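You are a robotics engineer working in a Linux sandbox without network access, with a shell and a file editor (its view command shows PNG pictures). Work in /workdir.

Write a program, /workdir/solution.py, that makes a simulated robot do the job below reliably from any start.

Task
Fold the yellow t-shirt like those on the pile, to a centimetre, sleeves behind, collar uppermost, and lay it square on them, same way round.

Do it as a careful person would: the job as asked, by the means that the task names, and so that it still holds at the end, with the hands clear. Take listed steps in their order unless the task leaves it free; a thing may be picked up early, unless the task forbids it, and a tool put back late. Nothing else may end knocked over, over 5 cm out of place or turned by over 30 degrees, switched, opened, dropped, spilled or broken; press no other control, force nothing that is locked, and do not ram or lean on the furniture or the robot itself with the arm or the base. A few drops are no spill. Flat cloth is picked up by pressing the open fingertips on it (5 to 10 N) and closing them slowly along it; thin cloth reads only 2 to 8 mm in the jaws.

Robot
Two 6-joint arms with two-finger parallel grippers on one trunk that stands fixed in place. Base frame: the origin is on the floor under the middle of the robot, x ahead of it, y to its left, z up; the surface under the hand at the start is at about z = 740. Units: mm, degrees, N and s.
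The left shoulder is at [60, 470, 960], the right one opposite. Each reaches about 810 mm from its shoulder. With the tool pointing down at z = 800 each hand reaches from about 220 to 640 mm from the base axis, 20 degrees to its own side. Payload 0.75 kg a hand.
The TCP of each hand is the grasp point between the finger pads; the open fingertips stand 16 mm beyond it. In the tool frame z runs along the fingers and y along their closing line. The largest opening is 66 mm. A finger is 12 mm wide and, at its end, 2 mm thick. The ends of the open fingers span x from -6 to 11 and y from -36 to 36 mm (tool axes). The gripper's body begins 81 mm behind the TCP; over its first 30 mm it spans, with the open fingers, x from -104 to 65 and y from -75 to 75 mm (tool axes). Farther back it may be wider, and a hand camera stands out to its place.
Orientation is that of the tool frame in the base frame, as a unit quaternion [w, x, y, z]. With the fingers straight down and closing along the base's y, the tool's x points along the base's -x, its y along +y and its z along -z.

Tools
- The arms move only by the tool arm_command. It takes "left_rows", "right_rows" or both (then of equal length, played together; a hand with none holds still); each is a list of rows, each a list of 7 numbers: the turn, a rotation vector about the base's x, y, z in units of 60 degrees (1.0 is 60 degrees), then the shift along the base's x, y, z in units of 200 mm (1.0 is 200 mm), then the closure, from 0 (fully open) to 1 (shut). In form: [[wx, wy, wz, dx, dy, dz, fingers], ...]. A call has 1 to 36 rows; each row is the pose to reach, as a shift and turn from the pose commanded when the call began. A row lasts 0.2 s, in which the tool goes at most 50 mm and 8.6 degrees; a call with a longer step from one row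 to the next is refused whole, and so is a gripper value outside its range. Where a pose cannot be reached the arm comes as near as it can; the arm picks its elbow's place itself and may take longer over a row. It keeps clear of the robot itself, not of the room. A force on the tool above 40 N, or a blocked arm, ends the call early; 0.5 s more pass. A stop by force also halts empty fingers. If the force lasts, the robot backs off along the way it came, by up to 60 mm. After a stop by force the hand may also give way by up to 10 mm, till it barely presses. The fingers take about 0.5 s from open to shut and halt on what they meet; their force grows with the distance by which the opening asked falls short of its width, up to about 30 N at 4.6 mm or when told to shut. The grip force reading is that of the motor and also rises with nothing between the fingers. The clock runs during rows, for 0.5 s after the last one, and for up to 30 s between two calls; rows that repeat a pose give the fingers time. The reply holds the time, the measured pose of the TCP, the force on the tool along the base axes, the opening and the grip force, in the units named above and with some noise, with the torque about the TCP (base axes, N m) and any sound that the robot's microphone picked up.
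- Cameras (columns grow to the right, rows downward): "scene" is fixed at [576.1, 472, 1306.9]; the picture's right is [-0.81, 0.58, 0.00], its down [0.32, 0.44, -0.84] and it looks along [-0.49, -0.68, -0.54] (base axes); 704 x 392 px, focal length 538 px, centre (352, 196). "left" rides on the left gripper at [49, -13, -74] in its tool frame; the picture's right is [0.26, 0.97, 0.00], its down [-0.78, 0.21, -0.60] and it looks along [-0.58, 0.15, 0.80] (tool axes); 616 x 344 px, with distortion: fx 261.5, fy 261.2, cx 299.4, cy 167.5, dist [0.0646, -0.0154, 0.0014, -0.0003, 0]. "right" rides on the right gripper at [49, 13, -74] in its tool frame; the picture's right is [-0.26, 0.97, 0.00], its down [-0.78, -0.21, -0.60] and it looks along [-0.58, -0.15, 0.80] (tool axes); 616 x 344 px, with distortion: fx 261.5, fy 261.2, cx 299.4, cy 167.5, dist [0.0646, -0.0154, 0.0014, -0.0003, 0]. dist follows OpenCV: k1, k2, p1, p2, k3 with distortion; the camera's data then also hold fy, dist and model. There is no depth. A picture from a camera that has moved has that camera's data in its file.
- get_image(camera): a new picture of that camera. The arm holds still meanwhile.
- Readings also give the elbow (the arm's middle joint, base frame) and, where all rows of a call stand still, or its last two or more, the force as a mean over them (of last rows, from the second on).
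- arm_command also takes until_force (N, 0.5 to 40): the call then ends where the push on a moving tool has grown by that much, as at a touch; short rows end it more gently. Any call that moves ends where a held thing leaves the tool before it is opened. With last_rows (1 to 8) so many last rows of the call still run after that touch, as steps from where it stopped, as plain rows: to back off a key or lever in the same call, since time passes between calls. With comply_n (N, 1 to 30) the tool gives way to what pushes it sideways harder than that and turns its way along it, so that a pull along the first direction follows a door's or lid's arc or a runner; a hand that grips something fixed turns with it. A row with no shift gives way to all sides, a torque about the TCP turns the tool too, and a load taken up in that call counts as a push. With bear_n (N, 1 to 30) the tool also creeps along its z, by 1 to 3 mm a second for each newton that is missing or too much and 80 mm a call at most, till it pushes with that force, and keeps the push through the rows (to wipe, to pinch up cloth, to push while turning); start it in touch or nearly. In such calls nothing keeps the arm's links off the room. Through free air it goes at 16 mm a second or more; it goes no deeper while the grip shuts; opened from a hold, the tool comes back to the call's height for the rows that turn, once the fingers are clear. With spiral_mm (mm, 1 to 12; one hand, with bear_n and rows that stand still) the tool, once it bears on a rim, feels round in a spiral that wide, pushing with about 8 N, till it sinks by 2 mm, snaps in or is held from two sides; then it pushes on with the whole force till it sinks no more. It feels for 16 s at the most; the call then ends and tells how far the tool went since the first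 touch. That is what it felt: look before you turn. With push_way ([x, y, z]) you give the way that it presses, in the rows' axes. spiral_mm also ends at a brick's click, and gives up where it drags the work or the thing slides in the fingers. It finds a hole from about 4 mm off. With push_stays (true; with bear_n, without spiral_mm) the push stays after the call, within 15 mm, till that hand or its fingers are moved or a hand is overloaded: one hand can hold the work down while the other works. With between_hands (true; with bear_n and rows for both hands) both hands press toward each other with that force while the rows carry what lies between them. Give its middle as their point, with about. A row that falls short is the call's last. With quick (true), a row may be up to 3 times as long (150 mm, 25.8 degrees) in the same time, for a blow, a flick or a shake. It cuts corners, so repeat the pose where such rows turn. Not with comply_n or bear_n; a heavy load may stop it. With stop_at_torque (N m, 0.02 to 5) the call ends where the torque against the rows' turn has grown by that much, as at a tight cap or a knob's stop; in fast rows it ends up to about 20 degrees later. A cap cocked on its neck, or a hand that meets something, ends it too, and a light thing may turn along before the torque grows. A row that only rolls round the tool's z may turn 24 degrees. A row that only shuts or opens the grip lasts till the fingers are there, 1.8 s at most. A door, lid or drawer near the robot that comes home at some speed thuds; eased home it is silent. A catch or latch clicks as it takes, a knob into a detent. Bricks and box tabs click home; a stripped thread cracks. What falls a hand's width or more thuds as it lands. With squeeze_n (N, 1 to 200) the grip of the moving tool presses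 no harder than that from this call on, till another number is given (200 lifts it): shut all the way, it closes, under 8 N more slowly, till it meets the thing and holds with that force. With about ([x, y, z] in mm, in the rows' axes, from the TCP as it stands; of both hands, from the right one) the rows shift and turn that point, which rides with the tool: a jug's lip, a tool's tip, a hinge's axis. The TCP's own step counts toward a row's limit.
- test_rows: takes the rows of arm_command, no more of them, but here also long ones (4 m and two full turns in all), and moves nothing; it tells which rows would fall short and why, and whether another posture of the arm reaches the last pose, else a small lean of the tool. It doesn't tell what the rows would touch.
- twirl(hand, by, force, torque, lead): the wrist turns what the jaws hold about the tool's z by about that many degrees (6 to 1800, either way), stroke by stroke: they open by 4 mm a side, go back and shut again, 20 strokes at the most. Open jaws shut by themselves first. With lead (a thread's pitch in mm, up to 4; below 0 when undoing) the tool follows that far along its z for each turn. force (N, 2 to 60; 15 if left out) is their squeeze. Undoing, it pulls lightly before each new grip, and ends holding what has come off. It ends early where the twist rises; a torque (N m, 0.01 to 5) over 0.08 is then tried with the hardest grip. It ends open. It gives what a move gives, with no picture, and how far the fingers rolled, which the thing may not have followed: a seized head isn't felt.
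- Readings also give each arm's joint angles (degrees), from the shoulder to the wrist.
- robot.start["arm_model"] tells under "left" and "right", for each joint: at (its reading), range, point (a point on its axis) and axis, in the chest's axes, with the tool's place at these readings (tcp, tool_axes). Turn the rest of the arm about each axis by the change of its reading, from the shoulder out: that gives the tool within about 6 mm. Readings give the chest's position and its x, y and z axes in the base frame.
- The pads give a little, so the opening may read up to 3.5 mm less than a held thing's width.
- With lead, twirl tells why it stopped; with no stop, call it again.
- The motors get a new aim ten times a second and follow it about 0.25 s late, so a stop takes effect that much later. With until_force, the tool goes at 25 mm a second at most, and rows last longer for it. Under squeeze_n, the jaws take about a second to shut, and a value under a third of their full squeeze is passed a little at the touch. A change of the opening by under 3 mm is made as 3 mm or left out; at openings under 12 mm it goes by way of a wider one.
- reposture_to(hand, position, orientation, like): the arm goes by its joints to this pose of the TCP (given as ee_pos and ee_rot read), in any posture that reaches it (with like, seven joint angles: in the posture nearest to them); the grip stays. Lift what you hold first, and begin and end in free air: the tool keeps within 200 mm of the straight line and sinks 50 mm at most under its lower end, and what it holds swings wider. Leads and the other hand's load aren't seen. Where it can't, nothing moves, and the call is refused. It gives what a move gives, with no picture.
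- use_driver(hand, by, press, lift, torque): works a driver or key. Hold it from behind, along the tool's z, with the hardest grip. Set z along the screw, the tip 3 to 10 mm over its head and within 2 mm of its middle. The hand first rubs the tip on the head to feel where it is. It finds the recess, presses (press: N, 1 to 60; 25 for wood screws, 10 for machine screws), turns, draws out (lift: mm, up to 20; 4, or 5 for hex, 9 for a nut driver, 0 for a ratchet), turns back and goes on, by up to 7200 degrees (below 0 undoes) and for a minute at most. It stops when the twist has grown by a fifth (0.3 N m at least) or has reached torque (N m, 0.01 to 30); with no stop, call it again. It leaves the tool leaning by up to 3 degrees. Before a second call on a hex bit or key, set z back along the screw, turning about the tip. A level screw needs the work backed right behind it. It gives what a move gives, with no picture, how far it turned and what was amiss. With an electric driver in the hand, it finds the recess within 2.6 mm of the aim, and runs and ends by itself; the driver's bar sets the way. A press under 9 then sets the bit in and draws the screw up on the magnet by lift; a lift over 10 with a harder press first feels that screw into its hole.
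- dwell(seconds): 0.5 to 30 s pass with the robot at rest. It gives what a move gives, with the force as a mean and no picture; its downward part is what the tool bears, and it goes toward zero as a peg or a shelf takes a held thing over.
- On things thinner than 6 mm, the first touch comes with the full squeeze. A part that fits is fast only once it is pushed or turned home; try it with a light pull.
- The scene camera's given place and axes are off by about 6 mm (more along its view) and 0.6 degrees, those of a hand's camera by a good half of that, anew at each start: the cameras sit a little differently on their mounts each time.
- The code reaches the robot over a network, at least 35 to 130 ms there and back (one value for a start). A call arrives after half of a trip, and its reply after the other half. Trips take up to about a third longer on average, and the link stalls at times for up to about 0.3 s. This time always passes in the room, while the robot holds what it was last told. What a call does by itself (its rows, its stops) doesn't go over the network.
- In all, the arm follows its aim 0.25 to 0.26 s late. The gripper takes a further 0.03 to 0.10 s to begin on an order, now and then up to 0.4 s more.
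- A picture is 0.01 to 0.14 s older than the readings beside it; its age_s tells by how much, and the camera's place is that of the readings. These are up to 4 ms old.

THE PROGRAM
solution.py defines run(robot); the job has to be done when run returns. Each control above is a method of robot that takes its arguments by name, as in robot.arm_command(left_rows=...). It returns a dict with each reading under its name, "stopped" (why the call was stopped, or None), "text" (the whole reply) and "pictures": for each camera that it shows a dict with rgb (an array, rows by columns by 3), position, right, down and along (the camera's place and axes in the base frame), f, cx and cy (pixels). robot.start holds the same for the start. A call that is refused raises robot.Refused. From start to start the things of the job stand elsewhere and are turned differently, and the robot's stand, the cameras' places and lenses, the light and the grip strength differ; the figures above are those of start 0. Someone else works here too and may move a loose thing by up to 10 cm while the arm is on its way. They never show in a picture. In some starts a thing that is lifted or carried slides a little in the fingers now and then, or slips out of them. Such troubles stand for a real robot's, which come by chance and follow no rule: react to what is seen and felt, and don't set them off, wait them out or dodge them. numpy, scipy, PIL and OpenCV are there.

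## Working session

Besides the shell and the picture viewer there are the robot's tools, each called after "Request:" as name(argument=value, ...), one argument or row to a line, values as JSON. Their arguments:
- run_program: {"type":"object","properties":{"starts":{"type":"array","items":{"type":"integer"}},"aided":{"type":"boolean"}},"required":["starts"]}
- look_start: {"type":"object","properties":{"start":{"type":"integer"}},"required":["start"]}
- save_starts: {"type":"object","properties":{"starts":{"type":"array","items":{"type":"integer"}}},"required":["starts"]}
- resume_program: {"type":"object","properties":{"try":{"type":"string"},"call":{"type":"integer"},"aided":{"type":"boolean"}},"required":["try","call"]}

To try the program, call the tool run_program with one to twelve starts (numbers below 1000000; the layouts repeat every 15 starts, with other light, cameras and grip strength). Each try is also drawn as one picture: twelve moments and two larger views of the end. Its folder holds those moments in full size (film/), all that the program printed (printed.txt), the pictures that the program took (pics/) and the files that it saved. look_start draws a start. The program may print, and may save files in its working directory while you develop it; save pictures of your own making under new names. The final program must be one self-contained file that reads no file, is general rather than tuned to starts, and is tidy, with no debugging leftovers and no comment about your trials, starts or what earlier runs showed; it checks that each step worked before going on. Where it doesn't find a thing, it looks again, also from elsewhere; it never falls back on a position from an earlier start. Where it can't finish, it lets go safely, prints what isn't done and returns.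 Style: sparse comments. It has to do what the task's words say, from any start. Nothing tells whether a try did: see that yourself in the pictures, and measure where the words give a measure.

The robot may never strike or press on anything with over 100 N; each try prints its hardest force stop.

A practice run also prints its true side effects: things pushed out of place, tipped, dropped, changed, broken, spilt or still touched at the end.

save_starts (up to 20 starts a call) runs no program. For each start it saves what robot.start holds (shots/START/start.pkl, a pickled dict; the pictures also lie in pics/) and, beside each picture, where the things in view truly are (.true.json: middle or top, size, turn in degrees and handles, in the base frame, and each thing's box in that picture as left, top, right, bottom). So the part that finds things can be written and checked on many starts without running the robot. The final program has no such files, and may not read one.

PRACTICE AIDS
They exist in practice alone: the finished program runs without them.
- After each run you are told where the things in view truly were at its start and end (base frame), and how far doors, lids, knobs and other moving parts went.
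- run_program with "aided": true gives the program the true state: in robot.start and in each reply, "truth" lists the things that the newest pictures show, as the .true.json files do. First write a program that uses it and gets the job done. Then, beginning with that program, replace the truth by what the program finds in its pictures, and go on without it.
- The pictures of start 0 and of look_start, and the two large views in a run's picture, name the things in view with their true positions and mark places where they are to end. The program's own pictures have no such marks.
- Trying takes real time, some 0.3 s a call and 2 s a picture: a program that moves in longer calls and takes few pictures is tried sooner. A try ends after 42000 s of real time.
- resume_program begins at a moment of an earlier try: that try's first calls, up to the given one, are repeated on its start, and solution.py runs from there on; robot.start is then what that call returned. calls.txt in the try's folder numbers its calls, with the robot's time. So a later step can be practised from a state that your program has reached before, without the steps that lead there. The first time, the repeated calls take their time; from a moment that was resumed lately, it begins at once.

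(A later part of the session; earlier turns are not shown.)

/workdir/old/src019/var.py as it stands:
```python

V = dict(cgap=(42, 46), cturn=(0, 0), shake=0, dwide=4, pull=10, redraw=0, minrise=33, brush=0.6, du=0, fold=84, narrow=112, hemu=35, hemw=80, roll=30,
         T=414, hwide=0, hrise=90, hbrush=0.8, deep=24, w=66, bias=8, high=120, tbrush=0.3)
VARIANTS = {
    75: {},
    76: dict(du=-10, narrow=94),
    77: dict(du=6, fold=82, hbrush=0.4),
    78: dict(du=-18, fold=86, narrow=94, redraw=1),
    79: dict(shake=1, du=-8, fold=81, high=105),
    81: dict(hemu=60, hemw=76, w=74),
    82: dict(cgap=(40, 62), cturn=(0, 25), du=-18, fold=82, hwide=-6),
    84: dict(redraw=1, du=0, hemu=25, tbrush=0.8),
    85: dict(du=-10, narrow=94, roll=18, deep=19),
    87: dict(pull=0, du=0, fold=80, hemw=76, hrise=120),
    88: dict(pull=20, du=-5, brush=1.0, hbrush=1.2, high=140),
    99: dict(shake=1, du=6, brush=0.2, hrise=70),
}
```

```bash
cd /workdir && cat src/var.py && cat src/job.py
```

```text
V = dict(resume=None, film=0, dwide=4, pull=10, pz=8, brush=0.6, sz=18, su=20, send=112, half=81, fold=83, narrow=98, hemw=90, roll=26,
         cu=32, cdu=-18, cfold=89, chalf=85, cslant=0,
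         T=410, hwide=-4, hrise=90, hz=28, hbrush=0.3,
         open=0, deep=24, w=66, bias=-6, twide=3, z1=125, z2=95, tz=16, tbrush=0.3,
         gu=56, gw=54, ggap=56, diag=45, down=-97)
VARIANTS = {
    88: dict(resume=("019_start88", "look stack check_stack"), film=1, frame=((271, -28), 5.6), pile=((381, -241), 27), open=1, bias=0, tbrush=0.8, tz=18, twide=2),
}


COLLAR_X = 250.0
PILE_TOP = 61.0


class Job:
    def __init__(self, robot):
        self.rig = Rig(robot)
        self.arms = self.rig.arms
        self.home = self.pile = self.shirt = None
        self.stacked, self.outline = False, FOLDED
        self.deeper = 0.0

    def retry(self, step, tries=3):
        """Does a step; if it goes wrong, lets go, looks again and repeats it with a deeper pinch."""
        for count in range(tries):
            self.deeper = 4.0 * count
            try:
                return step()
            except Trouble as why:
                print(f"{step.__name__}: {why}")
                self.release()
                if count == tries - 1:
                    raise Trouble(f"{step.__name__} failed") from why
                self.look_at_shirt()

    def release(self):
        """Sets down what the hands hold and lifts them clear."""
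        rig, paths = self.rig, {}
        for h in HANDS:
            xy, height = rig.tip(h)[:2], rig.tip(h)[2] - TABLE
            floor = 25 + PILE_TOP * (self.pile is not None and np.abs(self.pile.local(xy)).max() < 150)
            low = min(height, floor) if rig.holds(h) else height
            paths[h] = [(at(xy, low),), (None, None, 0.5), (None,), (at(xy, max(low, 160)),)]
        try:
            rig.follow(paths)
        except Trouble:
            rig.follow({h: [(rig.tip(h) + 60 * UP, None, 0.5)] for h in HANDS})

    # Looking

    def overview(self):
        """Views of the whole table, from new places until they show both the shirt and the pile."""
        views = []
        for x, y, lean in ((275, 330, -20), (400, 200, -20), (400, 480, -10)):
            views += look(self.rig, {h: (at((x, SIDE[h] * y), 340), tool(0, lean), 0) for h in HANDS})
            views.append(self.rig.view("scene"))
            try:
                return views, find_shirt(views, 10).middle, find_pile(views).middle
            except Trouble as why:
                print(why)
        raise Trouble("the shirt or the pile can't be found")

    def get_bearings(self):
        rig, left, right = self.rig, self.arms["left"], self.arms["right"]
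        views, heap, pile = self.overview()
        heap, pile = at(heap, 20), at(pile, 60)
        for swing in (0, 30):
            views += look(rig, {"left": (at((480, 330), 280), tool(swing - 100, -15), 0),
                                "right": peer(right, pile, 90 - swing, 25, 300)})
            views += look(rig, {"left": peer(left, heap, -10 - swing, 5, 250),
                                "right": peer(right, pile, swing, 0, 260)})
            views += look(rig, {h: peer(self.arms[h], heap, SIDE[h] * (swing - 90), 35, 280) for h in HANDS})
            errors, agreed = calibrate(views, rig.errors)
            note("cal", agreed)  #D
            if agreed > 60:
                break
        else:
            raise Trouble("the cameras can't be set against the table")
        rig.adopt(errors)
        self.shirt, top = find_shirt(views[-4:], 10), find_pile(views)
        angle = -cv2.minAreaRect(np.float32(top.rim[:, ::-1]))[2]
        self.home = self.pile = min((top.fit(FOLDED, Frame(top.middle, angle + a)) for a in range(0, 360, 90)),
                                    key=lambda fit: fit[1])[0]
        note("home", self.home.origin, self.home.angle)  #D
        tint, bare = carve(views, 0, "tinted"), (self.shirt.field < -30) & (top.field < -36)
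        self.free, seen_free = (-depth_map(ndimage.binary_opening(blocked & bare, iterations=7))
                                for blocked in (~(tint < 0.3), tint > 0.3))
        lane = np.stack(np.meshgrid(np.arange(380, 680, 20), np.arange(-150, 151, 20)), -1)
        y = max(range(25, -40, -5), key=lambda y: min(MAP.sample(seen_free, lane + [0, y]).min(), 40))
        self.frame = self.place = Frame((COLLAR_X, y), 0)
        note("place", y)  #D

    def look_at_shirt(self, middle=190.0, end=100.0, height=4.0):
        try:
            self.shirt = survey(self.rig, self.frame, middle, end, height)
            if self.shirt.in_view > 0.85:
                SPY.show()  #D
                return
            centre = self.shirt.middle
        except Trouble:
            centre = self.overview()[1]
        note("look again", centre)  #D
        self.shirt = survey(self.rig, Frame(centre, 0), 0, -60, height)

    def look_at_pile(self, guess):
        """Finds the pile near guess by its top shirt."""
        arm, views = self.arms["right"], []
        for swing, distance in ((0, 320), (60, 380), (-50, 400)):
            yaw = bearing(guess.origin - arm.shoulder[:2]) + swing
            views += look(self.rig, {"right": peer(arm, at(guess.origin, 60), yaw, 12, distance)})
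            try:
                top = find_shirt(views, PILE_TOP + 12) if self.stacked else find_pile(views)
            except Trouble:
                continue
            guess, gap = top.fit(self.outline, Frame(top.middle, guess.angle))
            note("pile seen", guess.origin.round(), round(guess.angle), round(gap, 1), round(top.in_view, 2)); SPY.pile()  #D
            if top.in_view > (0.55 if swing < 0 else 0.75) and gap < (8 if self.stacked else 4):
                self.pile = guess
                return
        raise Trouble("the pile can't be made out")

    def follow_pile(self):
        """Looks at the pile again. If someone has moved it, that move stays."""
        before = self.pile
        self.look_at_pile(before)
        if np.linalg.norm(self.pile.origin - before.origin) > 30:
            self.home = Frame(self.home.origin + self.pile.origin - before.origin,
                              self.home.angle + self.pile.angle - before.angle)

    def body(self):
        """The frame at the middle of the hem, if the shirt's body lies open and face down."""
        shirt, E = self.shirt, Frame(self.shirt.middle, self.frame.angle)
        E, gap = shirt.fit(BODY, Frame(E((np.median(shirt.edge(E, [-60, 0, 60], (1, 0))), 0)), E.angle))
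        note("hem", E.origin.round(), round(E.angle, 1), round(gap, 1), shirt.print_area())  #D
        if gap > 8 or shirt.edge(E, 0, (-1, 0)) < 190 or shirt.print_area() > 1000:
            raise Trouble("the shirt's body doesn't lie open and face down")
        return E

    # The pile

    def shift_pile(self, faults):
        """Slides the pile until none of faults(place, angle) is above zero, and tells the worst that is left."""
        def miss(place, angle):
            beyond = sum(np.maximum(fault + 10, 0) ** 2 for fault in faults(place, angle))
            return np.sqrt(beyond) + 0.04 * self.astray(place, angle)

        def worst():
            return max(faults(complex(*self.pile.origin), self.pile.angle))

        free = self.free if self.stacked else np.minimum(self.free, -self.shirt.field)
        if worst() > 0:
            self.follow_pile()
        for _ in range(7):
            plan = plan_push(self.arms, self.pile, miss, lambda xy: MAP.sample(free, xy)) if worst() > 0 else None
            if plan is None:
                break
            note("push", *[np.round(p, 1) if not isinstance(p, str) else p for p in plan])  #D
            try:
                push(self.rig, *plan[:4])
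            except Trouble as why:
                print(f"push: {why}")
                self.release()
            self.look_at_pile(Frame(pairs(plan[4]), plan[5]))
        note("SHIFTED", round(worst()))  #D
        return worst()

    def astray(self, place, angle):
        return np.hypot(abs(place - complex(*self.home.origin)), 1.4 * (angle - self.home.angle))

    def intrusion(self, place, angle):
        """How far the pile reaches into the room that the spread shirt needs."""
        reach = HALF[1] * abs(np.cos(np.radians(angle))) + HALF[0] * abs(np.sin(np.radians(angle)))
        return np.imag(place) + reach + 240 - self.place.origin[1]

    def clear_room(self):
        self.shift_pile(lambda place, angle: [self.intrusion(place, angle)])

    def fetch_pile(self):
        """Slides the pile to where both hands can lay the folded shirt on it."""
        G, length, _ = self.packet()
        corner, shoulder = complex(*G((45 - length / 2, -66))), complex(*self.arms["left"].shoulder[:2])

        def faults(place, angle):
            far, near, other = (place + spin(angle) * p for p in (75 + 66j, -100 + 66j, -100 - 66j))
            gap = np.imag((corner - place) / spin(angle)) - HALF[1]
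            return [55 - gap, abs(far - shoulder) - 735, abs(near - shoulder) - 755,
                    215 - np.minimum(np.real(near), np.real(other)), 2 * (abs(angle - 10) - 28)]
        if self.shift_pile(faults) > 25:
            raise Trouble("the pile can't be brought into reach of both hands")

    def return_pile(self):
        if self.home and self.shift_pile(lambda place, angle: [self.astray(place, angle) - 22]) > 18:
            raise Trouble("the pile isn't back in its place")

    # Laying the shirt flat

    def spread(self):
        """Lifts the shirt by both cuffs and lays it out toward the robot."""
        rig, centre = self.rig, at(self.shirt.middle, 20)
        views = look(rig, {h: peer(self.arms[h], centre, -90 * SIDE[h], 28, 340) for h in HANDS})
        self.shirt = find_shirt(views + look(rig, {"left": peer(self.arms["left"], centre, -10, 5, 330)}), 10)
        grips = {h: Grip(self.arms[h], *cuff, 10, 0, centred=True) for h, cuff in cuffs(self.shirt).items()}
        note("cuffs", [(g.spot.round(), round(g.angle), g.gap) for g in grips.values()])  #D
        pinch(rig, grips, 4)
        y = self.place.origin[1] + max(self.intrusion(complex(*self.pile.origin), self.pile.angle), 0)
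        middle = np.mean([g.spot for g in grips.values()], axis=0)
        half = max(120, np.linalg.norm(grips["left"].spot - middle))
        shake = [(520, 185, 350 + dz) for dz in (-45, 0, -45, 0, -45, 0)] * (self.deeper > 0)
        way = [(520, 180, 350), *shake, (610, 188, 322), (610, 188, 322), (580, 188, 268), (350, 190, 60), (295, 190, 20)]
        rig.follow({h: [(at(middle + [0, s * half], 150), tool(-90 * s, 25)),
                        *((at((x, y + s * w), z),) for x, w, z in way), (None, None, 0.6),
                        (at((295, y + s * 205), 24), None, 0.4), (at((295, y + s * 215), 110),)]
                    for h, s in SIDE.items()})
        self.frame = self.place
        self.look_at_shirt()
        self.body()

    def draw(self, beyond=0.0):
        """Draws the shirt by the corners of its hem to its place for folding."""
        E, grips, ends = self.body(), {}, {}
        for h, s in SIDE.items():
            w = self.shirt.edge(E, -24, (0, s)) - 20 - self.deeper
            grips[h] = Grip(self.arms[h], E((-24, s * w)), E.angle - 100 * s, 38 + self.deeper, 10)
        half = np.linalg.norm(grips["left"].spot - grips["right"].spot) / 2
        for h, s in SIDE.items():
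            end = self.place((LENGTH + beyond - 24, s * (half + V["dwide"])))
            ends[h] = end, 80 * s, upright(self.arms[h], at(end, 10), -100 * s, 10)
        pinch(self.rig, grips)
        self.rig.follow({h: [(at(end, 20), R)] for h, (end, _, R) in ends.items()}, 25)
        let_go(self.rig, ends, 12, 0.3)
        self.look_at_shirt(230, 150)
        self.body()

    def draw_out(self):
        self.draw(V["pull"] + 10)

    def turn_sleeves(self):
        """Turns the sleeves, which have come down flopped onto the back, over toward the robot."""
        E, grips, ends = self.body(), {}, {}
        crease = -self.shirt.edge(E, [-60, 0, 60], (-1, 0)).mean()
        if crease < -340:
            return
        for h, s in SIDE.items():
            span = self.shirt.edge(E, crease + np.arange(25, 90, 10), (0, s)).max()
            w = min(160 + self.deeper, span - 14)
            u = self.shirt.edge(E, s * w, (1, 0))
            if u > crease + 110 and span > w + 20:
                w += 10
                u = self.shirt.edge(E, s * w, (1, 0))
            u = min(u, crease + 110) - 21 - self.deeper / 2
            grips[h] = Grip(self.arms[h], E((u, s * w)), E.angle + 180 + 15 * s, 36, 10)
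            ends[h] = E((2 * crease - u - 25 - V["pull"], s * (w + 6))), E.angle + 180, grips[h].R
        pinch(self.rig, grips)
        self.rig.follow({h: arc(g, ends[h][0], 45, 22, g.R) for h, g in grips.items()}, 35)
        let_go(self.rig, ends, 12, 0.3)
        self.look_at_shirt()

    def comb(self):
        """One hand holds the hem down while the other strokes the shoulders over toward the robot."""
        rig, E = self.rig, self.body()
        hold, start, back = E((-35, max(0, 8 - E.origin[1]))), E((-200, 0)), -E.axes[0]
        end = E((max(-400, 255 - E.origin[0]), 0))
        R = self.arms["left"].reachable(at(hold, 0), tool(E.angle - 70, 28), 14)
        travel(rig, {"left": (at(hold, 110), R, 1), "right": (at(start - [0, 180], 200), tool(E.angle, -5), 0)})
        rig.follow({"left": [(at(hold, z),) for z in (40, 10, -3, -3)]})
        rig.follow({"right": [(at(start - 20 * back, 100),), (at(start - 20 * back, 30),), (at(start + 20 * back, 30),)]}, 30)
        rig.take_up_error(["right"])
        rig.trim["right"][2] = np.clip(TABLE + 30 - rig.tip("right")[2], -30, 30)
        rig.follow({"right": [(at(start - 10 * back, 30),), (at(start, 5),), (at(end, 5),), (at(end + 8 * back, 50),),
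                              (at(end, 130),)]}, 22)
        rig.forget_error()
        rig.follow({"left": [(at(hold, 40),), (at(hold + [0, 40], 150),)], "right": [(None,), (at(end - [0, 100], 200),)]})
        self.look_at_shirt()
        self.check_flat()

    def check_flat(self):
        E = self.body()
        F, gap = self.shirt.fit(FLAT, Frame(E((-LENGTH, 0)), E.angle))
        note("flat", F.origin.round(), round(F.angle, 1), round(gap, 1))  #D
        if gap > 8:
            raise Trouble("the shirt doesn't lie flat")
        self.frame = F

    def lay_flat(self):
        self.retry(self.spread)
        self.clear_room()
        self.retry(self.draw_out)
        self.retry(self.turn_sleeves)
        self.retry(self.comb, 2)
        if np.abs(self.place.local(self.frame.origin)).max() > 24 or abs(self.frame.angle) > 5:
            self.retry(self.draw)
            self.check_flat()

    # Folding

    def half_widths(self, rows):
        return {h: self.shirt.edge(self.frame, rows, (0, s)) for h, s in SIDE.items()}

    def fold_in(self, hand, start, end, slant, height):
        """Pinches a side at start and lays it over to end; both are given along and out from the middle line."""
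        rig, F, s = self.rig, self.frame, SIDE[hand]
        grip = Grip(self.arms[hand], F((start[0], s * start[1])), F.angle - s * (90 + slant), 38 + self.deeper)
        goal = F((end[0], s * end[1]))
        R = upright(self.arms[hand], at(goal, 20), F.angle - s * (90 - slant))
        pinch(rig, {hand: grip})
        rig.follow({hand: arc(grip, goal, max(0.38 * (start[1] - end[1]) - 20, 33), height + 4, R)}, 35)
        let_go(rig, {hand: (goal, F.angle - 90 * s, R)}, height, V["brush"])
        self.look_at_shirt(height=6)
        note("widths", *self.half_widths([45, 100, 160, 220, 290, 345]).values())  #D

    def fold_corners(self):
        """Folds in the corners of the hem."""
        for h, other in (HANDS, HANDS[::-1]):
            s, widths = SIDE[h], self.half_widths(LENGTH - 35)
            if widths[h] > 115:
                fold, w = V["cfold"], widths[h] - 20 - self.deeper
                if widths[other] < 115:
                    fold += np.clip(V["chalf"] - widths[other], -8, 8)
                u = self.shirt.edge(self.frame, s * w, (1, 0)) - V["cu"]
                self.fold_in(h, (u, w), (u + V["cdu"], 2 * fold - w), V["cslant"], 12)
                if self.half_widths(LENGTH - 35)[h] > 115:
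                    raise Trouble("a corner of the hem still sticks out")

    def fold_sleeves(self):
        rows = np.arange(70, 200, 4)
        for h, other in (HANDS, HANDS[::-1]):
            self.centre_frame()
            widths = self.half_widths(rows)
            if widths[h].max() > 125:
                fold, height = V["fold"], V["sz"]
                if widths[other].max() < 125:
                    fold, height = fold + np.clip(V["half"] - widths[other].mean(), -8, 8), height + 4
                u = rows[widths[h] > widths[h].max() - 6].mean() + V["su"]
                w = self.half_widths(u)[h] - 22 - self.deeper
                note("sleeve", u, w, fold)  #D
                self.fold_in(h, (u, w), (V["send"] + 0.3 * (u - 118), 2 * fold - w), 20, height)
                if self.half_widths(rows)[h].max() > 125:
                    raise Trouble("a sleeve still sticks out")
        self.centre_frame()

    def centre_frame(self):
        """Sets the frame from the middle of the collar to the middle of the folded-in hem."""
        F, widths = self.frame, self.half_widths([320, 340, 360])
        collar = -np.mean([self.shirt.edge(F, s * np.arange(20, 70, 3), (-1, 0)).max() for s in (1, -1)])
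        neck = self.shirt.fit(COLLAR, Frame(F((collar, 0)), F.angle))[0].origin
        self.frame = Frame(neck, bearing(F((340, np.mean(widths["left"] - widths["right"]) / 2)) - neck))
        note("centre", F.local(self.frame.origin).round(), round(self.frame.angle - F.angle, 1))  #D

    def fold_hem(self):
        for h, s in SIDE.items():
            edge = self.half_widths(345)[h]
            if edge > V["narrow"]:
                u = min(self.shirt.edge(self.frame, s * 70, (1, 0)), LENGTH) - 35
                w = edge - 19 - self.deeper
                self.fold_in(h, (u, w), (u + 7, min(2 * V["hemw"] - w, w - V["roll"])), 0, 14)
        if max(edges.max() for edges in self.half_widths(np.arange(50, 350, 20)).values()) > 108:
            raise Trouble("the sides aren't folded in")

    def fold_half(self):
        """Lays the hem over onto the sleeves."""
        F, shirt, grips, ends = self.frame, self.shirt, {}, {}
        deep = 22 + self.deeper
        spans = {h: edge - deep for h, edge in self.half_widths(LENGTH - 30).items()}
        for h, s in SIDE.items():
            u = shirt.edge(F, s * spans[h], (1, 0)) - 24
            grips[h] = Grip(self.arms[h], F((u, s * spans[h])), F.angle - 135 * s, deep + 22, 24, 3)
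            end = F((V["T"] - u, s * (np.mean([*spans.values()]) + V["hwide"])))
            ends[h] = end, F.angle + 135 * s, upright(self.arms[h], at(end, 25), F.angle + 135 * s, 24)
            note("half", u, spans[h])  #D
        pinch(self.rig, grips)
        self.rig.follow({h: arc(g, ends[h][0], V["hrise"], V["hz"] + 10, ends[h][2]) for h, g in grips.items()}, 35)
        let_go(self.rig, ends, V["hz"], V["hbrush"])
        self.look_at_shirt(100, 100, 12)
        _, length, width = self.packet()
        if abs(length - 2 * HALF[0]) > 40 or abs(width - 2 * HALF[1]) > 40:
            raise Trouble(f"the folded shirt measures {length:.0f} by {width:.0f} mm")

    def packet(self, angle=None):
        """The folded shirt's middle and heading, its length and its width."""
        shirt = self.shirt
        G = Frame(shirt.middle, self.frame.angle if angle is None else angle)
        left, right = (shirt.edge(G, [-55, -30, 0, 30, 55], (0, s)) for s in (1, -1))
        near, far = (shirt.edge(G, [-48, -24, 0, 24, 48], (s, 0)) for s in (-1, 1))
        near, far = (np.mean([edge[:2].max(), edge[3:].max()]) for edge in (near, far))
        note("packet", G.origin.round(), "L %.0f W %.0f" % (near + far, left.mean() + right.mean()), *(shirt.edge(G, [-48, 0, 48], (s, 0)) for s in (-1, 1)), left, right)  #D
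        left, right = left.mean(), right.mean()
        return Frame(G(((far - near) / 2, (left - right) / 2)), G.angle), near + far, left + right

    def stack(self):
        return self.stack_open() if V["open"] else self.stack_fold()

    def stack_fold(self):
        """Lifts the folded shirt by the corners of its fold and drapes it on the pile, chest up."""
        rig, (G, length, _) = self.rig, self.packet()
        pile, deep, grips, ends, paths = self.pile, V["deep"] + self.deeper, {}, {}, {}
        u = self.shirt.edge(G, [-V["w"], V["w"]], (1, 0)).mean() - deep
        for h, s in SIDE.items():
            w, lean = s * V["w"], 36 if h == "left" else 10
            grips[h] = Grip(self.arms[h], G((u, w)), G.angle + 180, deep + 18, lean, 3)
            last, w = V["bias"] - u, w + s * V["twide"]
            R = tool(pile.angle - 90 * s, lean)
            ends[h] = pile((last, w)), pile.angle + 180, R
            way = ((120, 190), (120, V["z1"]), (85, V["z1"] - 5), (30, V["z2"]), (last + 45, 52), (last + 6, 24))
            paths[h] = [(at(G((u - 10, w)), 90),), (at(G((u - 50, w)), 170),), (at(G((u - 50, w)), 240),),
                        *((at(pile((ahead, w)), PILE_TOP + up), R) for ahead, up in way)]
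        pinch(rig, grips)
        if V["film"]: film(rig, paths)  #D
        else:  #D
         rig.follow(paths, 28)  #D
        let_go(rig, ends, PILE_TOP + V["tz"], V["tbrush"])
        self.stacked = True

    def stack_open(self):
        """Lifts the folded shirt by the corners of its open end and turns it over onto the pile, chest up."""
        rig, pile, (G, length, _) = self.rig, self.pile, self.packet()
        u, slant, grips, ends, paths = V["gu"] + self.deeper - length / 2, V["diag"], {}, {}, {}
        hang, last = length / 2 - u, V["bias"] - u
        for h, s in SIDE.items():
            arm, lean = self.arms[h], 36 if h == "left" else 10
            w = s * V["gw"]
            grips[h] = Grip(arm, G((u, w)), G.angle - slant * s, V["ggap"], lean, 3)
            end = pile((last, w + s * V["twide"]))
            R = upright(arm, at(end, PILE_TOP + 16), pile.angle + slant * s, 24)
            ends[h] = end, pile.angle + slant * s, R
            paths[h] = [(at(G((u + 20, w)), 85),), (at(G((u + 70, w)), hang), tool(G.angle - 90 * s, 24)),
                        (at(G((u + 90, w)), PILE_TOP + hang + 30),),
                        (at(pile((V["down"], w)), PILE_TOP + hang + 30), tool(pile.angle - 90 * s, 24))]
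            for share, up, Q in ((0, 1.03, None), (0.3, 0.88, None), (0.65, 0.6, None), (0.9, 0.3, R), (0.98, 0.17, R)):
                paths[h].append((at(pile((V["down"] + share * (last - V["down"]), w)), PILE_TOP + up * hang), Q))
        note("grips", [G.local(g.spot).round() for g in grips.values()])  #D
        pinch(rig, grips)
        if V["film"]: film(rig, paths)  #D
        else:  #D
         rig.follow(paths, 28)  #D
        let_go(rig, ends, PILE_TOP + V["tz"], V["tbrush"])
        self.stacked = True

    def check_stack(self):
        rig, pile, top = self.rig, self.pile, at(self.pile.origin, 70)
        views = look(rig, {h: peer(self.arms[h], top, pile.angle - 90 * SIDE[h], 28, 330) for h in HANDS})
        views += look(rig, {"right": peer(self.arms["right"], top, pile.angle, 8, 330)})
        self.shirt = find_shirt(views, PILE_TOP + 12)
        G, length, width = self.packet(pile.angle)
        self.outline = pile.local(self.shirt.rim[::4])
        note("STACK", pile.local(G.origin).round(), round(length), round(width), pile.origin.round(), round(pile.angle, 1)); SPY.show(); SPY.pile()  #D
        print(f"stacked {length:.0f} by {width:.0f} mm, {np.linalg.norm(G.origin - pile.origin):.0f} mm off the pile's middle")

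    def do(self):
        self.get_bearings()
        self.clear_room()
        self.retry(self.lay_flat, 2)
        self.retry(self.fold_corners)
        self.retry(self.fold_sleeves)
        self.retry(self.fold_hem)
        self.retry(self.fold_half, 2)
        self.fetch_pile()
        self.follow_pile()
        self.look_at_shirt(100, 100, 12)
        self.retry(self.stack)
        self.check_stack()


def run(robot):
    robot = spy_on(robot)  #D
    job = Job(robot)
    SPY.rig = job.rig  #D
    if V["resume"]: resume(job)  #D
    for step in (job.do, job.release, job.return_pile, lambda: travel(job.rig, {})):
        try:
            step()
        except (Trouble, robot.Refused) as why:
            print(f"Not done: {why}")
        except Exception: import traceback; print(traceback.format_exc()[-600:])  #D
    SPY.save()  #D
```

```bash
cd /workdir && cat src/core.py src/prim.py src/dbg.py; wc -l src/*.py
```

```text
import functools
import itertools
import re

import cv2
import numpy as np
from scipy import ndimage, optimize
from scipy.spatial.transform import Rotation

HANDS = ("left", "right")
SIDE = {"left": 1, "right": -1}
TABLE = 740.0
UP = np.array([0.0, 0.0, 1.0])
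TIP = 16.0
JAW = 66.0
SAG = 6.0


class Trouble(Exception):
    pass


def unit(v):
    v = np.asarray(v, float)
    return v / (np.linalg.norm(v, axis=-1, keepdims=True) + 1e-9)


def heading(deg):
    return np.array([np.cos(np.radians(deg)), np.sin(np.radians(deg))])


def bearing(v):
    return np.degrees(np.arctan2(v[1], v[0]))


def wrap(deg):
    return (deg + 180) % 360 - 180


def at(xy, height):
    return np.array([xy[0], xy[1], TABLE + height])


def turn(rotvec_deg):
    return Rotation.from_rotvec(rotvec_deg, degrees=True).as_matrix()


def turn_between(a, b):
    return Rotation.from_matrix(b @ a.T).as_rotvec(degrees=True)


def tool(yaw, lean=0.0):
    """Fingers down, closing across the heading yaw, with their tips swung ahead by lean."""
    return turn([0, 0, yaw]) @ turn([0, -lean, 0]) @ np.diag([-1.0, 1.0, -1.0])


class Arm:
    """Reach and calibration of one arm. Poses are those of the point between the fingertips."""

    def __init__(self, hand, start):
        model = start["arm_model"][hand]
        points = np.array(model["point"]) + start["chest position"]
        self.side, self.shoulder = SIDE[hand], points[1]
        self.upper = np.linalg.norm(points[3] - points[1])
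        self.fore = np.linalg.norm(points[5] - points[3])
        self.length = np.linalg.norm(np.array(model["tcp"]) - model["point"][5]) + TIP
        self.offsets = np.zeros(6)

    def chain(self, tip, R):
        """Joint axes, points on them, and the room left to the arm's limits (about mm)."""
        wrist = tip - self.length * R[:, 2]
        d = wrist - self.shoulder
        span, out = np.linalg.norm(d), unit(d * [1, 1, 0])
        a, b = self.upper, self.fore
        bend = np.arccos(np.clip((a * a + span * span - b * b) / (2 * a * span), -1, 1))
        drop = np.arctan2(d @ out, d[2]) - bend
        elbow = self.shoulder + a * (np.sin(drop) * out + np.cos(drop) * UP)
        across, forearm = np.cross(UP, out), unit(wrist - elbow)
        hinge = unit(np.cross(forearm, R[:, 2]))
        pitch = np.degrees(np.arccos(np.clip(forearm @ R[:, 2], -1, 1)))
        roll = np.degrees(np.arccos(np.clip(hinge @ R[:, 1], -1, 1)))
        trunk = np.interp(tip[2] - TABLE, (45, 75, 120, 200), (240 + 90 * R[0, 2], 212, 205, 120))
        room = min(a + b - 6 - span, 3 * (80 - np.degrees(drop)), 3 * (123 - pitch), 3 * (pitch - 15),
                   3 * (165 - roll), d @ out - 90, tip[0] - trunk)
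        axes = np.array([UP, across, across, forearm, hinge, R[:, 2]])
        return axes, np.array([self.shoulder, self.shoulder, elbow, wrist, wrist, wrist]), room

    def room(self, tip, R):
        return self.chain(tip, R)[2]

    def error(self, tip, R):
        """Turn (degrees) and shift from the read pose to the true one."""
        axes, points, _ = self.chain(tip, R)
        return self.offsets @ axes, np.radians(self.offsets) @ np.cross(axes, tip - points)

    def reachable(self, tip, R, need=8.0):
        """R, leaned from or to the shoulder as far as it takes to reach tip."""
        axis = np.cross(unit((tip - self.shoulder) * [1, 1, 0]), UP)
        tried = []
        for deg in sorted(range(-30, 62, 2), key=abs):
            Q = turn(axis * deg) @ R
            tried.append((self.room(tip, Q), Q))
            if tried[-1][0] >= need:
                break
        return max(tried, key=lambda t: t[0])[1]


class Rig:
    """Moves both hands along paths given as true fingertip poses."""

    def __init__(self, robot):
        self.robot = robot
        self.reply = robot.start
        self.arms = {h: Arm(h, robot.start) for h in HANDS}
        self.told = {h: self.read(h) for h in HANDS}
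        self.goal = {h: self.pose(h) for h in HANDS}
        self.trim = {h: np.zeros(3) for h in HANDS}
        self.closure = {h: float(np.clip(1 - self.opening(h) / JAW, 0, 1)) for h in HANDS}
        self.errors = np.zeros(len(View.SPREAD))

    def adopt(self, errors):
        self.errors = errors
        for h in HANDS:
            self.arms[h].offsets = errors[View.ERRORS[h]][:6]
            self.goal[h] = self.pose(h)

    def read(self, hand):
        R = Rotation.from_quat(np.roll(self.reply[hand + "_ee_rot"], -1)).as_matrix()
        return np.array(self.reply[hand + "_ee_pos"]) + TIP * R[:, 2], R

    def pose(self, hand):
        tip, R = self.read(hand)
        spin, shift = self.arms[hand].error(tip, R)
        return tip + shift, turn(spin) @ R

    def tip(self, hand):
        return self.pose(hand)[0]

    def opening(self, hand):
        return self.reply[hand + "_opening"]

    def holds(self, hand):
        return self.closure[hand] > 0.9 and self.opening(hand) > 0.8

    def force(self, hand):
        return np.array(self.reply[hand + "_contact_force"])

    def aim(self, hand, tip, R):
        R = self.arms[hand].reachable(tip, R)
        spin, shift = self.arms[hand].error(tip, R)
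        return tip - shift + self.trim[hand], turn(-spin) @ R

    def follow(self, paths, speed=45.0):
        """paths: hand -> waypoints (tip, R, closure), passed together; None keeps a value."""
        aims, closure = [], dict(self.closure)
        for i in range(max(map(len, paths.values()))):
            legs = {}
            for h, path in paths.items():
                begin = (*self.goal[h], closure[h])
                given = (*path[min(i, len(path) - 1)], None, None)
                end = [old if new is None else new for old, new in zip(begin, given)]
                legs[h] = begin, end, turn_between(begin[1], end[1])
                self.goal[h], closure[h] = (np.array(end[0], float), end[1]), end[2]
            steps = max(max(np.linalg.norm(e[0] - b[0]) / speed, np.linalg.norm(w) / 8) for b, e, w in legs.values())
            for u in np.linspace(0, 1, max(1, int(np.ceil(steps - 1e-6))) + 1)[1:]:
                aims.append({h: (*self.aim(h, b[0] + u * (e[0] - b[0]), turn(u * w) @ b[1]), b[2] + u * (e[2] - b[2]))
                             for h, (b, e, w) in legs.items()})
        while aims:
            rows, reached = self._rows(aims)
            done = self._send(rows)
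            if self.reply["stopped"]:
                self.goal.update({h: self.pose(h) for h in paths})
                self.forget_error()
                raise Trouble(re.split(r"[;(]", self.reply["stopped"].split(": ", 1)[-1])[0].strip())
            aims = aims[max(1, reached[done - 1]):]

    def _rows(self, aims):
        """The next call's rows, in steps short enough, and how many aims each row has reached."""
        rows, reached = [{h: (*self.told[h], self.closure[h]) for h in aims[0]}], []
        for count, aim in enumerate(aims):
            last = rows[-1]
            spins = {h: turn_between(last[h][1], aim[h][1]) for h in aim}
            parts = int(np.ceil(max(max((np.linalg.norm(aim[h][0] - last[h][0]) + 2.5) / 49.5,
                                        np.linalg.norm(spins[h]) / 8.5) for h in aim)))
            for u in np.linspace(0, 1, parts + 1)[1:]:
                rows.append({h: (tip + u * (aim[h][0] - tip), turn(u * spins[h]) @ R, c + u * (aim[h][2] - c))
                             for h, (tip, R, c) in last.items()})
                reached.append(count + (u == 1))
        return rows[1:37], reached

    def _send(self, rows):
        """Plays the rows and tells how many of them were done."""
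        call = {}
        for h in rows[0]:
            tip0, R0 = self.told[h]
            call[h + "_rows"] = [[*map(float, turn_between(R0, R) / 60),
                                  *map(float, (tip - tip0 - TIP * (R - R0)[:, 2]) / 200),
                                  float(np.clip(closure, 0, 1))] for tip, R, closure in (row[h] for row in rows)]
        self.reply = self.robot.arm_command(**call)
        cut = re.search(r"(?:stopped in|out of reach).*?row (\d+)", self.reply["text"])
        done = int(np.clip(int(cut.group(1)), 1, len(rows))) if cut else len(rows)
        for h, (tip, R, closure) in rows[done - 1].items():
            if self.reply["stopped"]:
                tip, R = self.read(h)
            elif f"{h} hand out of reach" in self.reply["text"]:
                tip, R = self.read(h)
                tip = tip + SAG * UP
            self.told[h], self.closure[h] = (tip, R), closure
        return done

    def take_up_error(self, hands, gain=0.8):
        """Lets the next aims make up for how far the hands rest beside their goals."""
        for h in hands:
            self.trim[h][:2] = np.clip(self.trim[h] + gain * (self.goal[h][0] - self.tip(h)), -25, 25)[:2]

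    def forget_error(self):
        self.trim = {h: np.zeros(3) for h in HANDS}

    def view(self, camera):
        picture = self.robot.get_image(camera=camera)["pictures"][camera]
        mount = (self.arms[camera], self.read(camera)) if camera in HANDS else ()
        return View(camera, picture, *mount).correct(self.errors)


def upright(arm, tip, across, lean=0.0, room=12.0):
    """A reachable tool pose whose fingertips are level and close along the heading across."""
    out = bearing(tip - arm.shoulder)
    yaw = out + wrap(2 * (across + 90 - out)) / 2
    for deg in sorted(np.arange(-24, 48, 2.0), key=lambda deg: max(deg - lean, 3 * (lean - deg))):
        if arm.room(tip, tool(yaw, deg)) >= room:
            return tool(yaw, deg)
    return arm.reachable(tip, tool(yaw, 30 * np.cos(np.radians(yaw - out))), room)


def travel(rig, goals):
    """Goes through free air, rolling each wrist the way round that its limits allow. An idle hand keeps aside."""
    def roll(arm, tip, R):
        return wrap(bearing(R[:, 1]) - 90 - bearing(tip - arm.shoulder))

    paths = {}
    for h in HANDS:
        tip, R, *closure = goals.get(h, (at((330, SIDE[h] * 380), 300), tool(-SIDE[h] * 20)))
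        arm, (tip0, R0) = rig.arms[h], rig.goal[h]
        middle = (tip + tip0) / 2
        middle[2] = max(tip[2], tip0[2])
        Q = turn(turn_between(R0, R) / 2) @ R0
        if abs(roll(arm, tip, R) - roll(arm, tip0, R0)) > 130:
            Q = tool(bearing(middle - arm.shoulder) + (roll(arm, tip, R) + roll(arm, tip0, R0)) / 2)
        paths[h] = [(middle, Q, *closure), (tip, R)]
    rig.follow(paths)


class Grip:
    """A pinch of cloth. The inner finger stands at spot while the outer one sweeps inward to it, or both meet there."""

    def __init__(self, arm, spot, inward, gap=38.0, lean=0.0, dip=1.0, centred=False):
        self.arm, self.spot, self.angle, self.gap = arm, np.array(spot, float), inward, gap
        self.sweep = heading(inward) * (0 if centred else 0.5)
        self.R = turn(-dip * np.append(heading(inward + 90), 0)) @ upright(arm, at(spot, 0), inward, lean)

    def tip(self, opening, height):
        """Where the hand is when its lower fingertip is at that height."""
        lowest = abs(self.R[2, 1]) * opening / 2 + 6 * abs(self.R[2, 0])
        return at(self.spot - self.sweep * opening, height + lowest)


def pinch(rig, grips, rows=3):
    """Presses the open fingertips on the cloth, closes them along it and lifts it a little."""
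    travel(rig, {h: (g.tip(g.gap, 130), g.R, 1 - g.gap / JAW) for h, g in grips.items()})
    rig.follow({h: [(g.tip(g.gap, 45),)] for h, g in grips.items()}, 30)
    rig.take_up_error(grips)
    for h in grips:
        sag = rig.goal[h][0][2] - rig.tip(h)[2]
        rig.trim[h][2] = np.clip(sag - np.clip(sag / 2, -4, 4), -25, 25)
    rig.follow({h: [(g.tip(g.gap, z),) for z in (18, 4, -5, -5)] for h, g in grips.items()})
    paths = {}
    for h, g in grips.items():
        low = -5 + np.clip((rig.force(h)[2] - 9) / 2.5, -3, 8)
        paths[h] = [(g.tip(opening, low), turn([0, 0, 0.6 * (-1) ** i]) @ g.R, 1 - opening / JAW)
                    for i, opening in enumerate(np.linspace(g.gap, 0, rows + 1)[1:])]
        paths[h] += [(g.tip(0, z), g.R) for z in (low + 1, low + 3, low + 11, 28)]
    rig.follow(paths)
    rig.forget_error()
    for h in grips:
        if not rig.holds(h):
            raise Trouble(f"the {h} hand caught no cloth")


def arc(grip, end, rise, land, R, count=8):
    """Waypoints of half an ellipse over the table."""
    spin = turn_between(grip.R, R)
    return [(at(grip.spot + (end - grip.spot) * (1 - np.cos(a)) / 2, 28 + (land - 28) * a / np.pi + rise * np.sin(a)),
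             turn(a / np.pi * spin) @ grip.R) for a in np.linspace(0, np.pi, count + 2)[1:-1]]


def let_go(rig, ends, height, brush):
    """Opens the jaws at their ends (place, heading, tool pose) and strokes the pinched cloth down along the heading."""
    steps = ((0, 0, 1), (6, 0, 0.8), (13, 0, 0.6), (13 + 10 * brush, 1, 0.6), (13 + 24 * brush, 6, 0.6),
             (13 + 28 * brush, 45, 0.6), (13 + 28 * brush, 90, 0.6))
    rig.take_up_error(ends)
    rig.follow({h: [(at(end + ahead * heading(way), height + up), R, closure) for ahead, up, closure in steps]
                for h, (end, way, R) in ends.items()})
    rig.forget_error()


def peer(arm, target, yaw, tilt=10.0, distance=350.0):
    """The open hand's pose that shows target between its fingers, from at least tilt off the vertical."""
    poses = []
    for deg in np.arange(tilt, tilt + 21, 4):
        R = tool(yaw, deg - 29) @ turn([0, 0, 15 * arm.side])
        poses.append((target - distance * unit(R @ [-49, 13 * arm.side, 90]), R, 0))
    return max(poses, key=lambda pose: min(arm.room(*pose[:2]), 8))


def look(rig, poses):
    travel(rig, poses)
    return [rig.view(h) for h in poses]


def survey(rig, F, middle=190.0, end=100.0, height=4.0):
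    """The shirt as seen from both sides and from above its near end."""
    arms = rig.arms
    views = look(rig, {h: peer(arms[h], at(F((middle, SIDE[h] * 40)), 0), F.angle - 90 * SIDE[h], 24, 370)
                       for h in HANDS})
    near, far = HANDS if F((end, 0))[1] > -40 else HANDS[::-1]
    views += look(rig, {near: peer(arms[near], at(F((end, 0)), 0), F.angle, 8, 340),
                        far: peer(arms[far], at(F((end + 30, SIDE[far] * 170)), 0), F.angle - 60 * SIDE[far], 28, 380)})
    return find_shirt(views, height)


import time, pickle, os

def note(*a):
    with open("notes.txt", "a") as f: print(*a, file=f)

class Spy:
    """Development wrapper: logs every call."""
    def __init__(s, robot):
        s.r = robot; s.start = robot.start; s.Refused = robot.Refused
        s.log = [dict(robot.start, tag="start")]; s.n = 0; s.rig = None; s.t0 = time.time()
    def __getattr__(s, name):
        def call(**kw):
            t = time.time(); rep = getattr(s.r, name)(**kw); s.n += 1
            d = dict(rep, tag=name, args=kw, n=s.n)
            d["pictures"] = {k: dict(p, rgb=cv2.imencode(".jpg", p["rgb"], [1, 96])[1]) for k, p in rep["pictures"].items()}
            s.log.append(d)
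            if name == "arm_command":
                hs = [h for h in HANDS if h + "_rows" in kw]; line = ""
                for h in hs:
                    R = Rotation.from_quat(np.roll(rep[h + "_ee_rot"], -1)).as_matrix()
                    tip = np.array(rep[h + "_ee_pos"]) + TIP * R[:, 2]
                    line += " | %s %s F%s o%.1f" % (h[0], np.round(tip).astype(int), np.round(rep[h + "_contact_force"]).astype(int), rep[h + "_opening"])
                note("[%d] t=%.1f r=%.0f rows=%d%s" % (s.n, rep["t"], time.time() - t, len(kw[hs[0] + "_rows"]), line))
                if rep["stopped"]: note("   STOPPED " + rep["stopped"])
                for l in rep["text"].split("\n"):
                    if l and not (l.startswith(("left_", "right_", "chest", "t:")) or "joints allow" in l or "stops so far" in l or l == rep["stopped"]): note("   !! " + l)
            return rep
        return call
    def show(s):
        for d in s.log[::-1][:4]:
            for t in d.get("truth") or []:
                if "yellow" in t["name"]:
                    return note("   truth " + str({k: (np.array(v).astype(int).tolist() if k != "lies_open" else v) for k, v in t.items() if k in ("own_corners", "neck", "top_z", "lies_open", "corners")}))
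    def pile(s):
        T = sorted([t for t in s.log[-1].get("truth") or [] if "folded" in t["name"]], key=lambda t: -t["centre"][2])
        if T: note("   pile", [(*map(int, t["centre"][:2]), int(wrap(t["yaw"] + 90))) for t in T])
    def save(s):
        pickle.dump(s.log, open("log.pkl", "wb")); pickle.dump(s.rig.errors, open("cal.pkl", "wb"))

def which():
    return int(re.search(r"start(\d+)", os.getcwd()).group(1))

def spy_on(robot):
    global SPY
    SPY = Spy(robot)
    V.update(VARIANTS.get(which(), {})); note(VARIANTS.get(which(), {}))
    return SPY

def film(rig, paths):
    for i in range(len(paths["left"])):
        rig.follow({h: p[i:i + 1] for h, p in paths.items()}, 28); rig.view("scene")

def resume(job):
    run, steps = V["resume"]; rig = job.rig
    rig.adopt(pickle.load(open(f"/workdir/runs/{run}/cal.pkl", "rb")))
    job.free = np.float32(np.minimum(MAP.xy[..., 0] - 195, 200))
    job.frame = job.place = Frame(*V["frame"]); job.home = job.pile = Frame(*V["pile"])
    def do():
        job.look_at_pile(job.pile); job.home = job.pile
        job.look_at_shirt(height=6)
        for s in steps.split():
            if s == "look": job.look_at_shirt(100, 100, 12)
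            elif s in ("fold_corners", "fold_sleeves", "fold_hem", "fold_half", "stack"): job.retry(getattr(job, s))
            else: getattr(job, s)()
    job.do = do; job.return_pile = lambda: None
  222 src/core.py
   67 src/dbg.py
  466 src/job.py
  106 src/prim.py
  101 src/push.py
  146 src/see.py
  146 src/shape.py
    9 src/var.py
 1263 total
```

Request:
resume_program(
  try="022_start88",
  call=158,
)

```text
start 88: the program ran to its end; ended at 336 s after 44 calls; force stops 0; side effects: tee pile was pushed out of place; picture: runs/023_start88/film.png
truly, at the start (base frame, mm): small yellow t-shirt middle [367.0, -86.0, 763.0], its own corners (two of the hem, then the upper outer ends) [[276.0, -89.0, 742.0], [335.0, -160.0, 755.0], [406.0, -183.0, 751.0], [352.0, 20.0, 741.0]], the middle of its top edge [467.0, -139.0, 754.0], 24% lying open; folded small t-shirt middle [457.0, -324.0, 791.0], turned -121.0 degrees; folded small t-shirt middle [455.0, -320.0, 770.0], turned -120.0 degrees; folded small t-shirt middle [446.0, -320.0, 750.0], turned -123.0 degrees
truly, at the end (base frame, mm): small yellow t-shirt middle [379.0, -223.0, 813.0], its own corners (two of the hem, then the upper outer ends) [[413.0, -138.0, 815.0], [452.0, -279.0, 829.0], [370.0, -187.0, 806.0], [389.0, -250.0, 814.0]], the middle of its top edge [445.0, -190.0, 821.0], 28% lying open; folded small t-shirt middle [384.0, -232.0, 791.0], turned -63.0 degrees; folded small t-shirt middle [385.0, -231.0, 770.0], turned -62.0 degrees; folded small t-shirt middle [382.0, -233.0, 750.0], turned -65.0 degrees
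stacked 158 by 198 mm, 6 mm off the pile's middle
```

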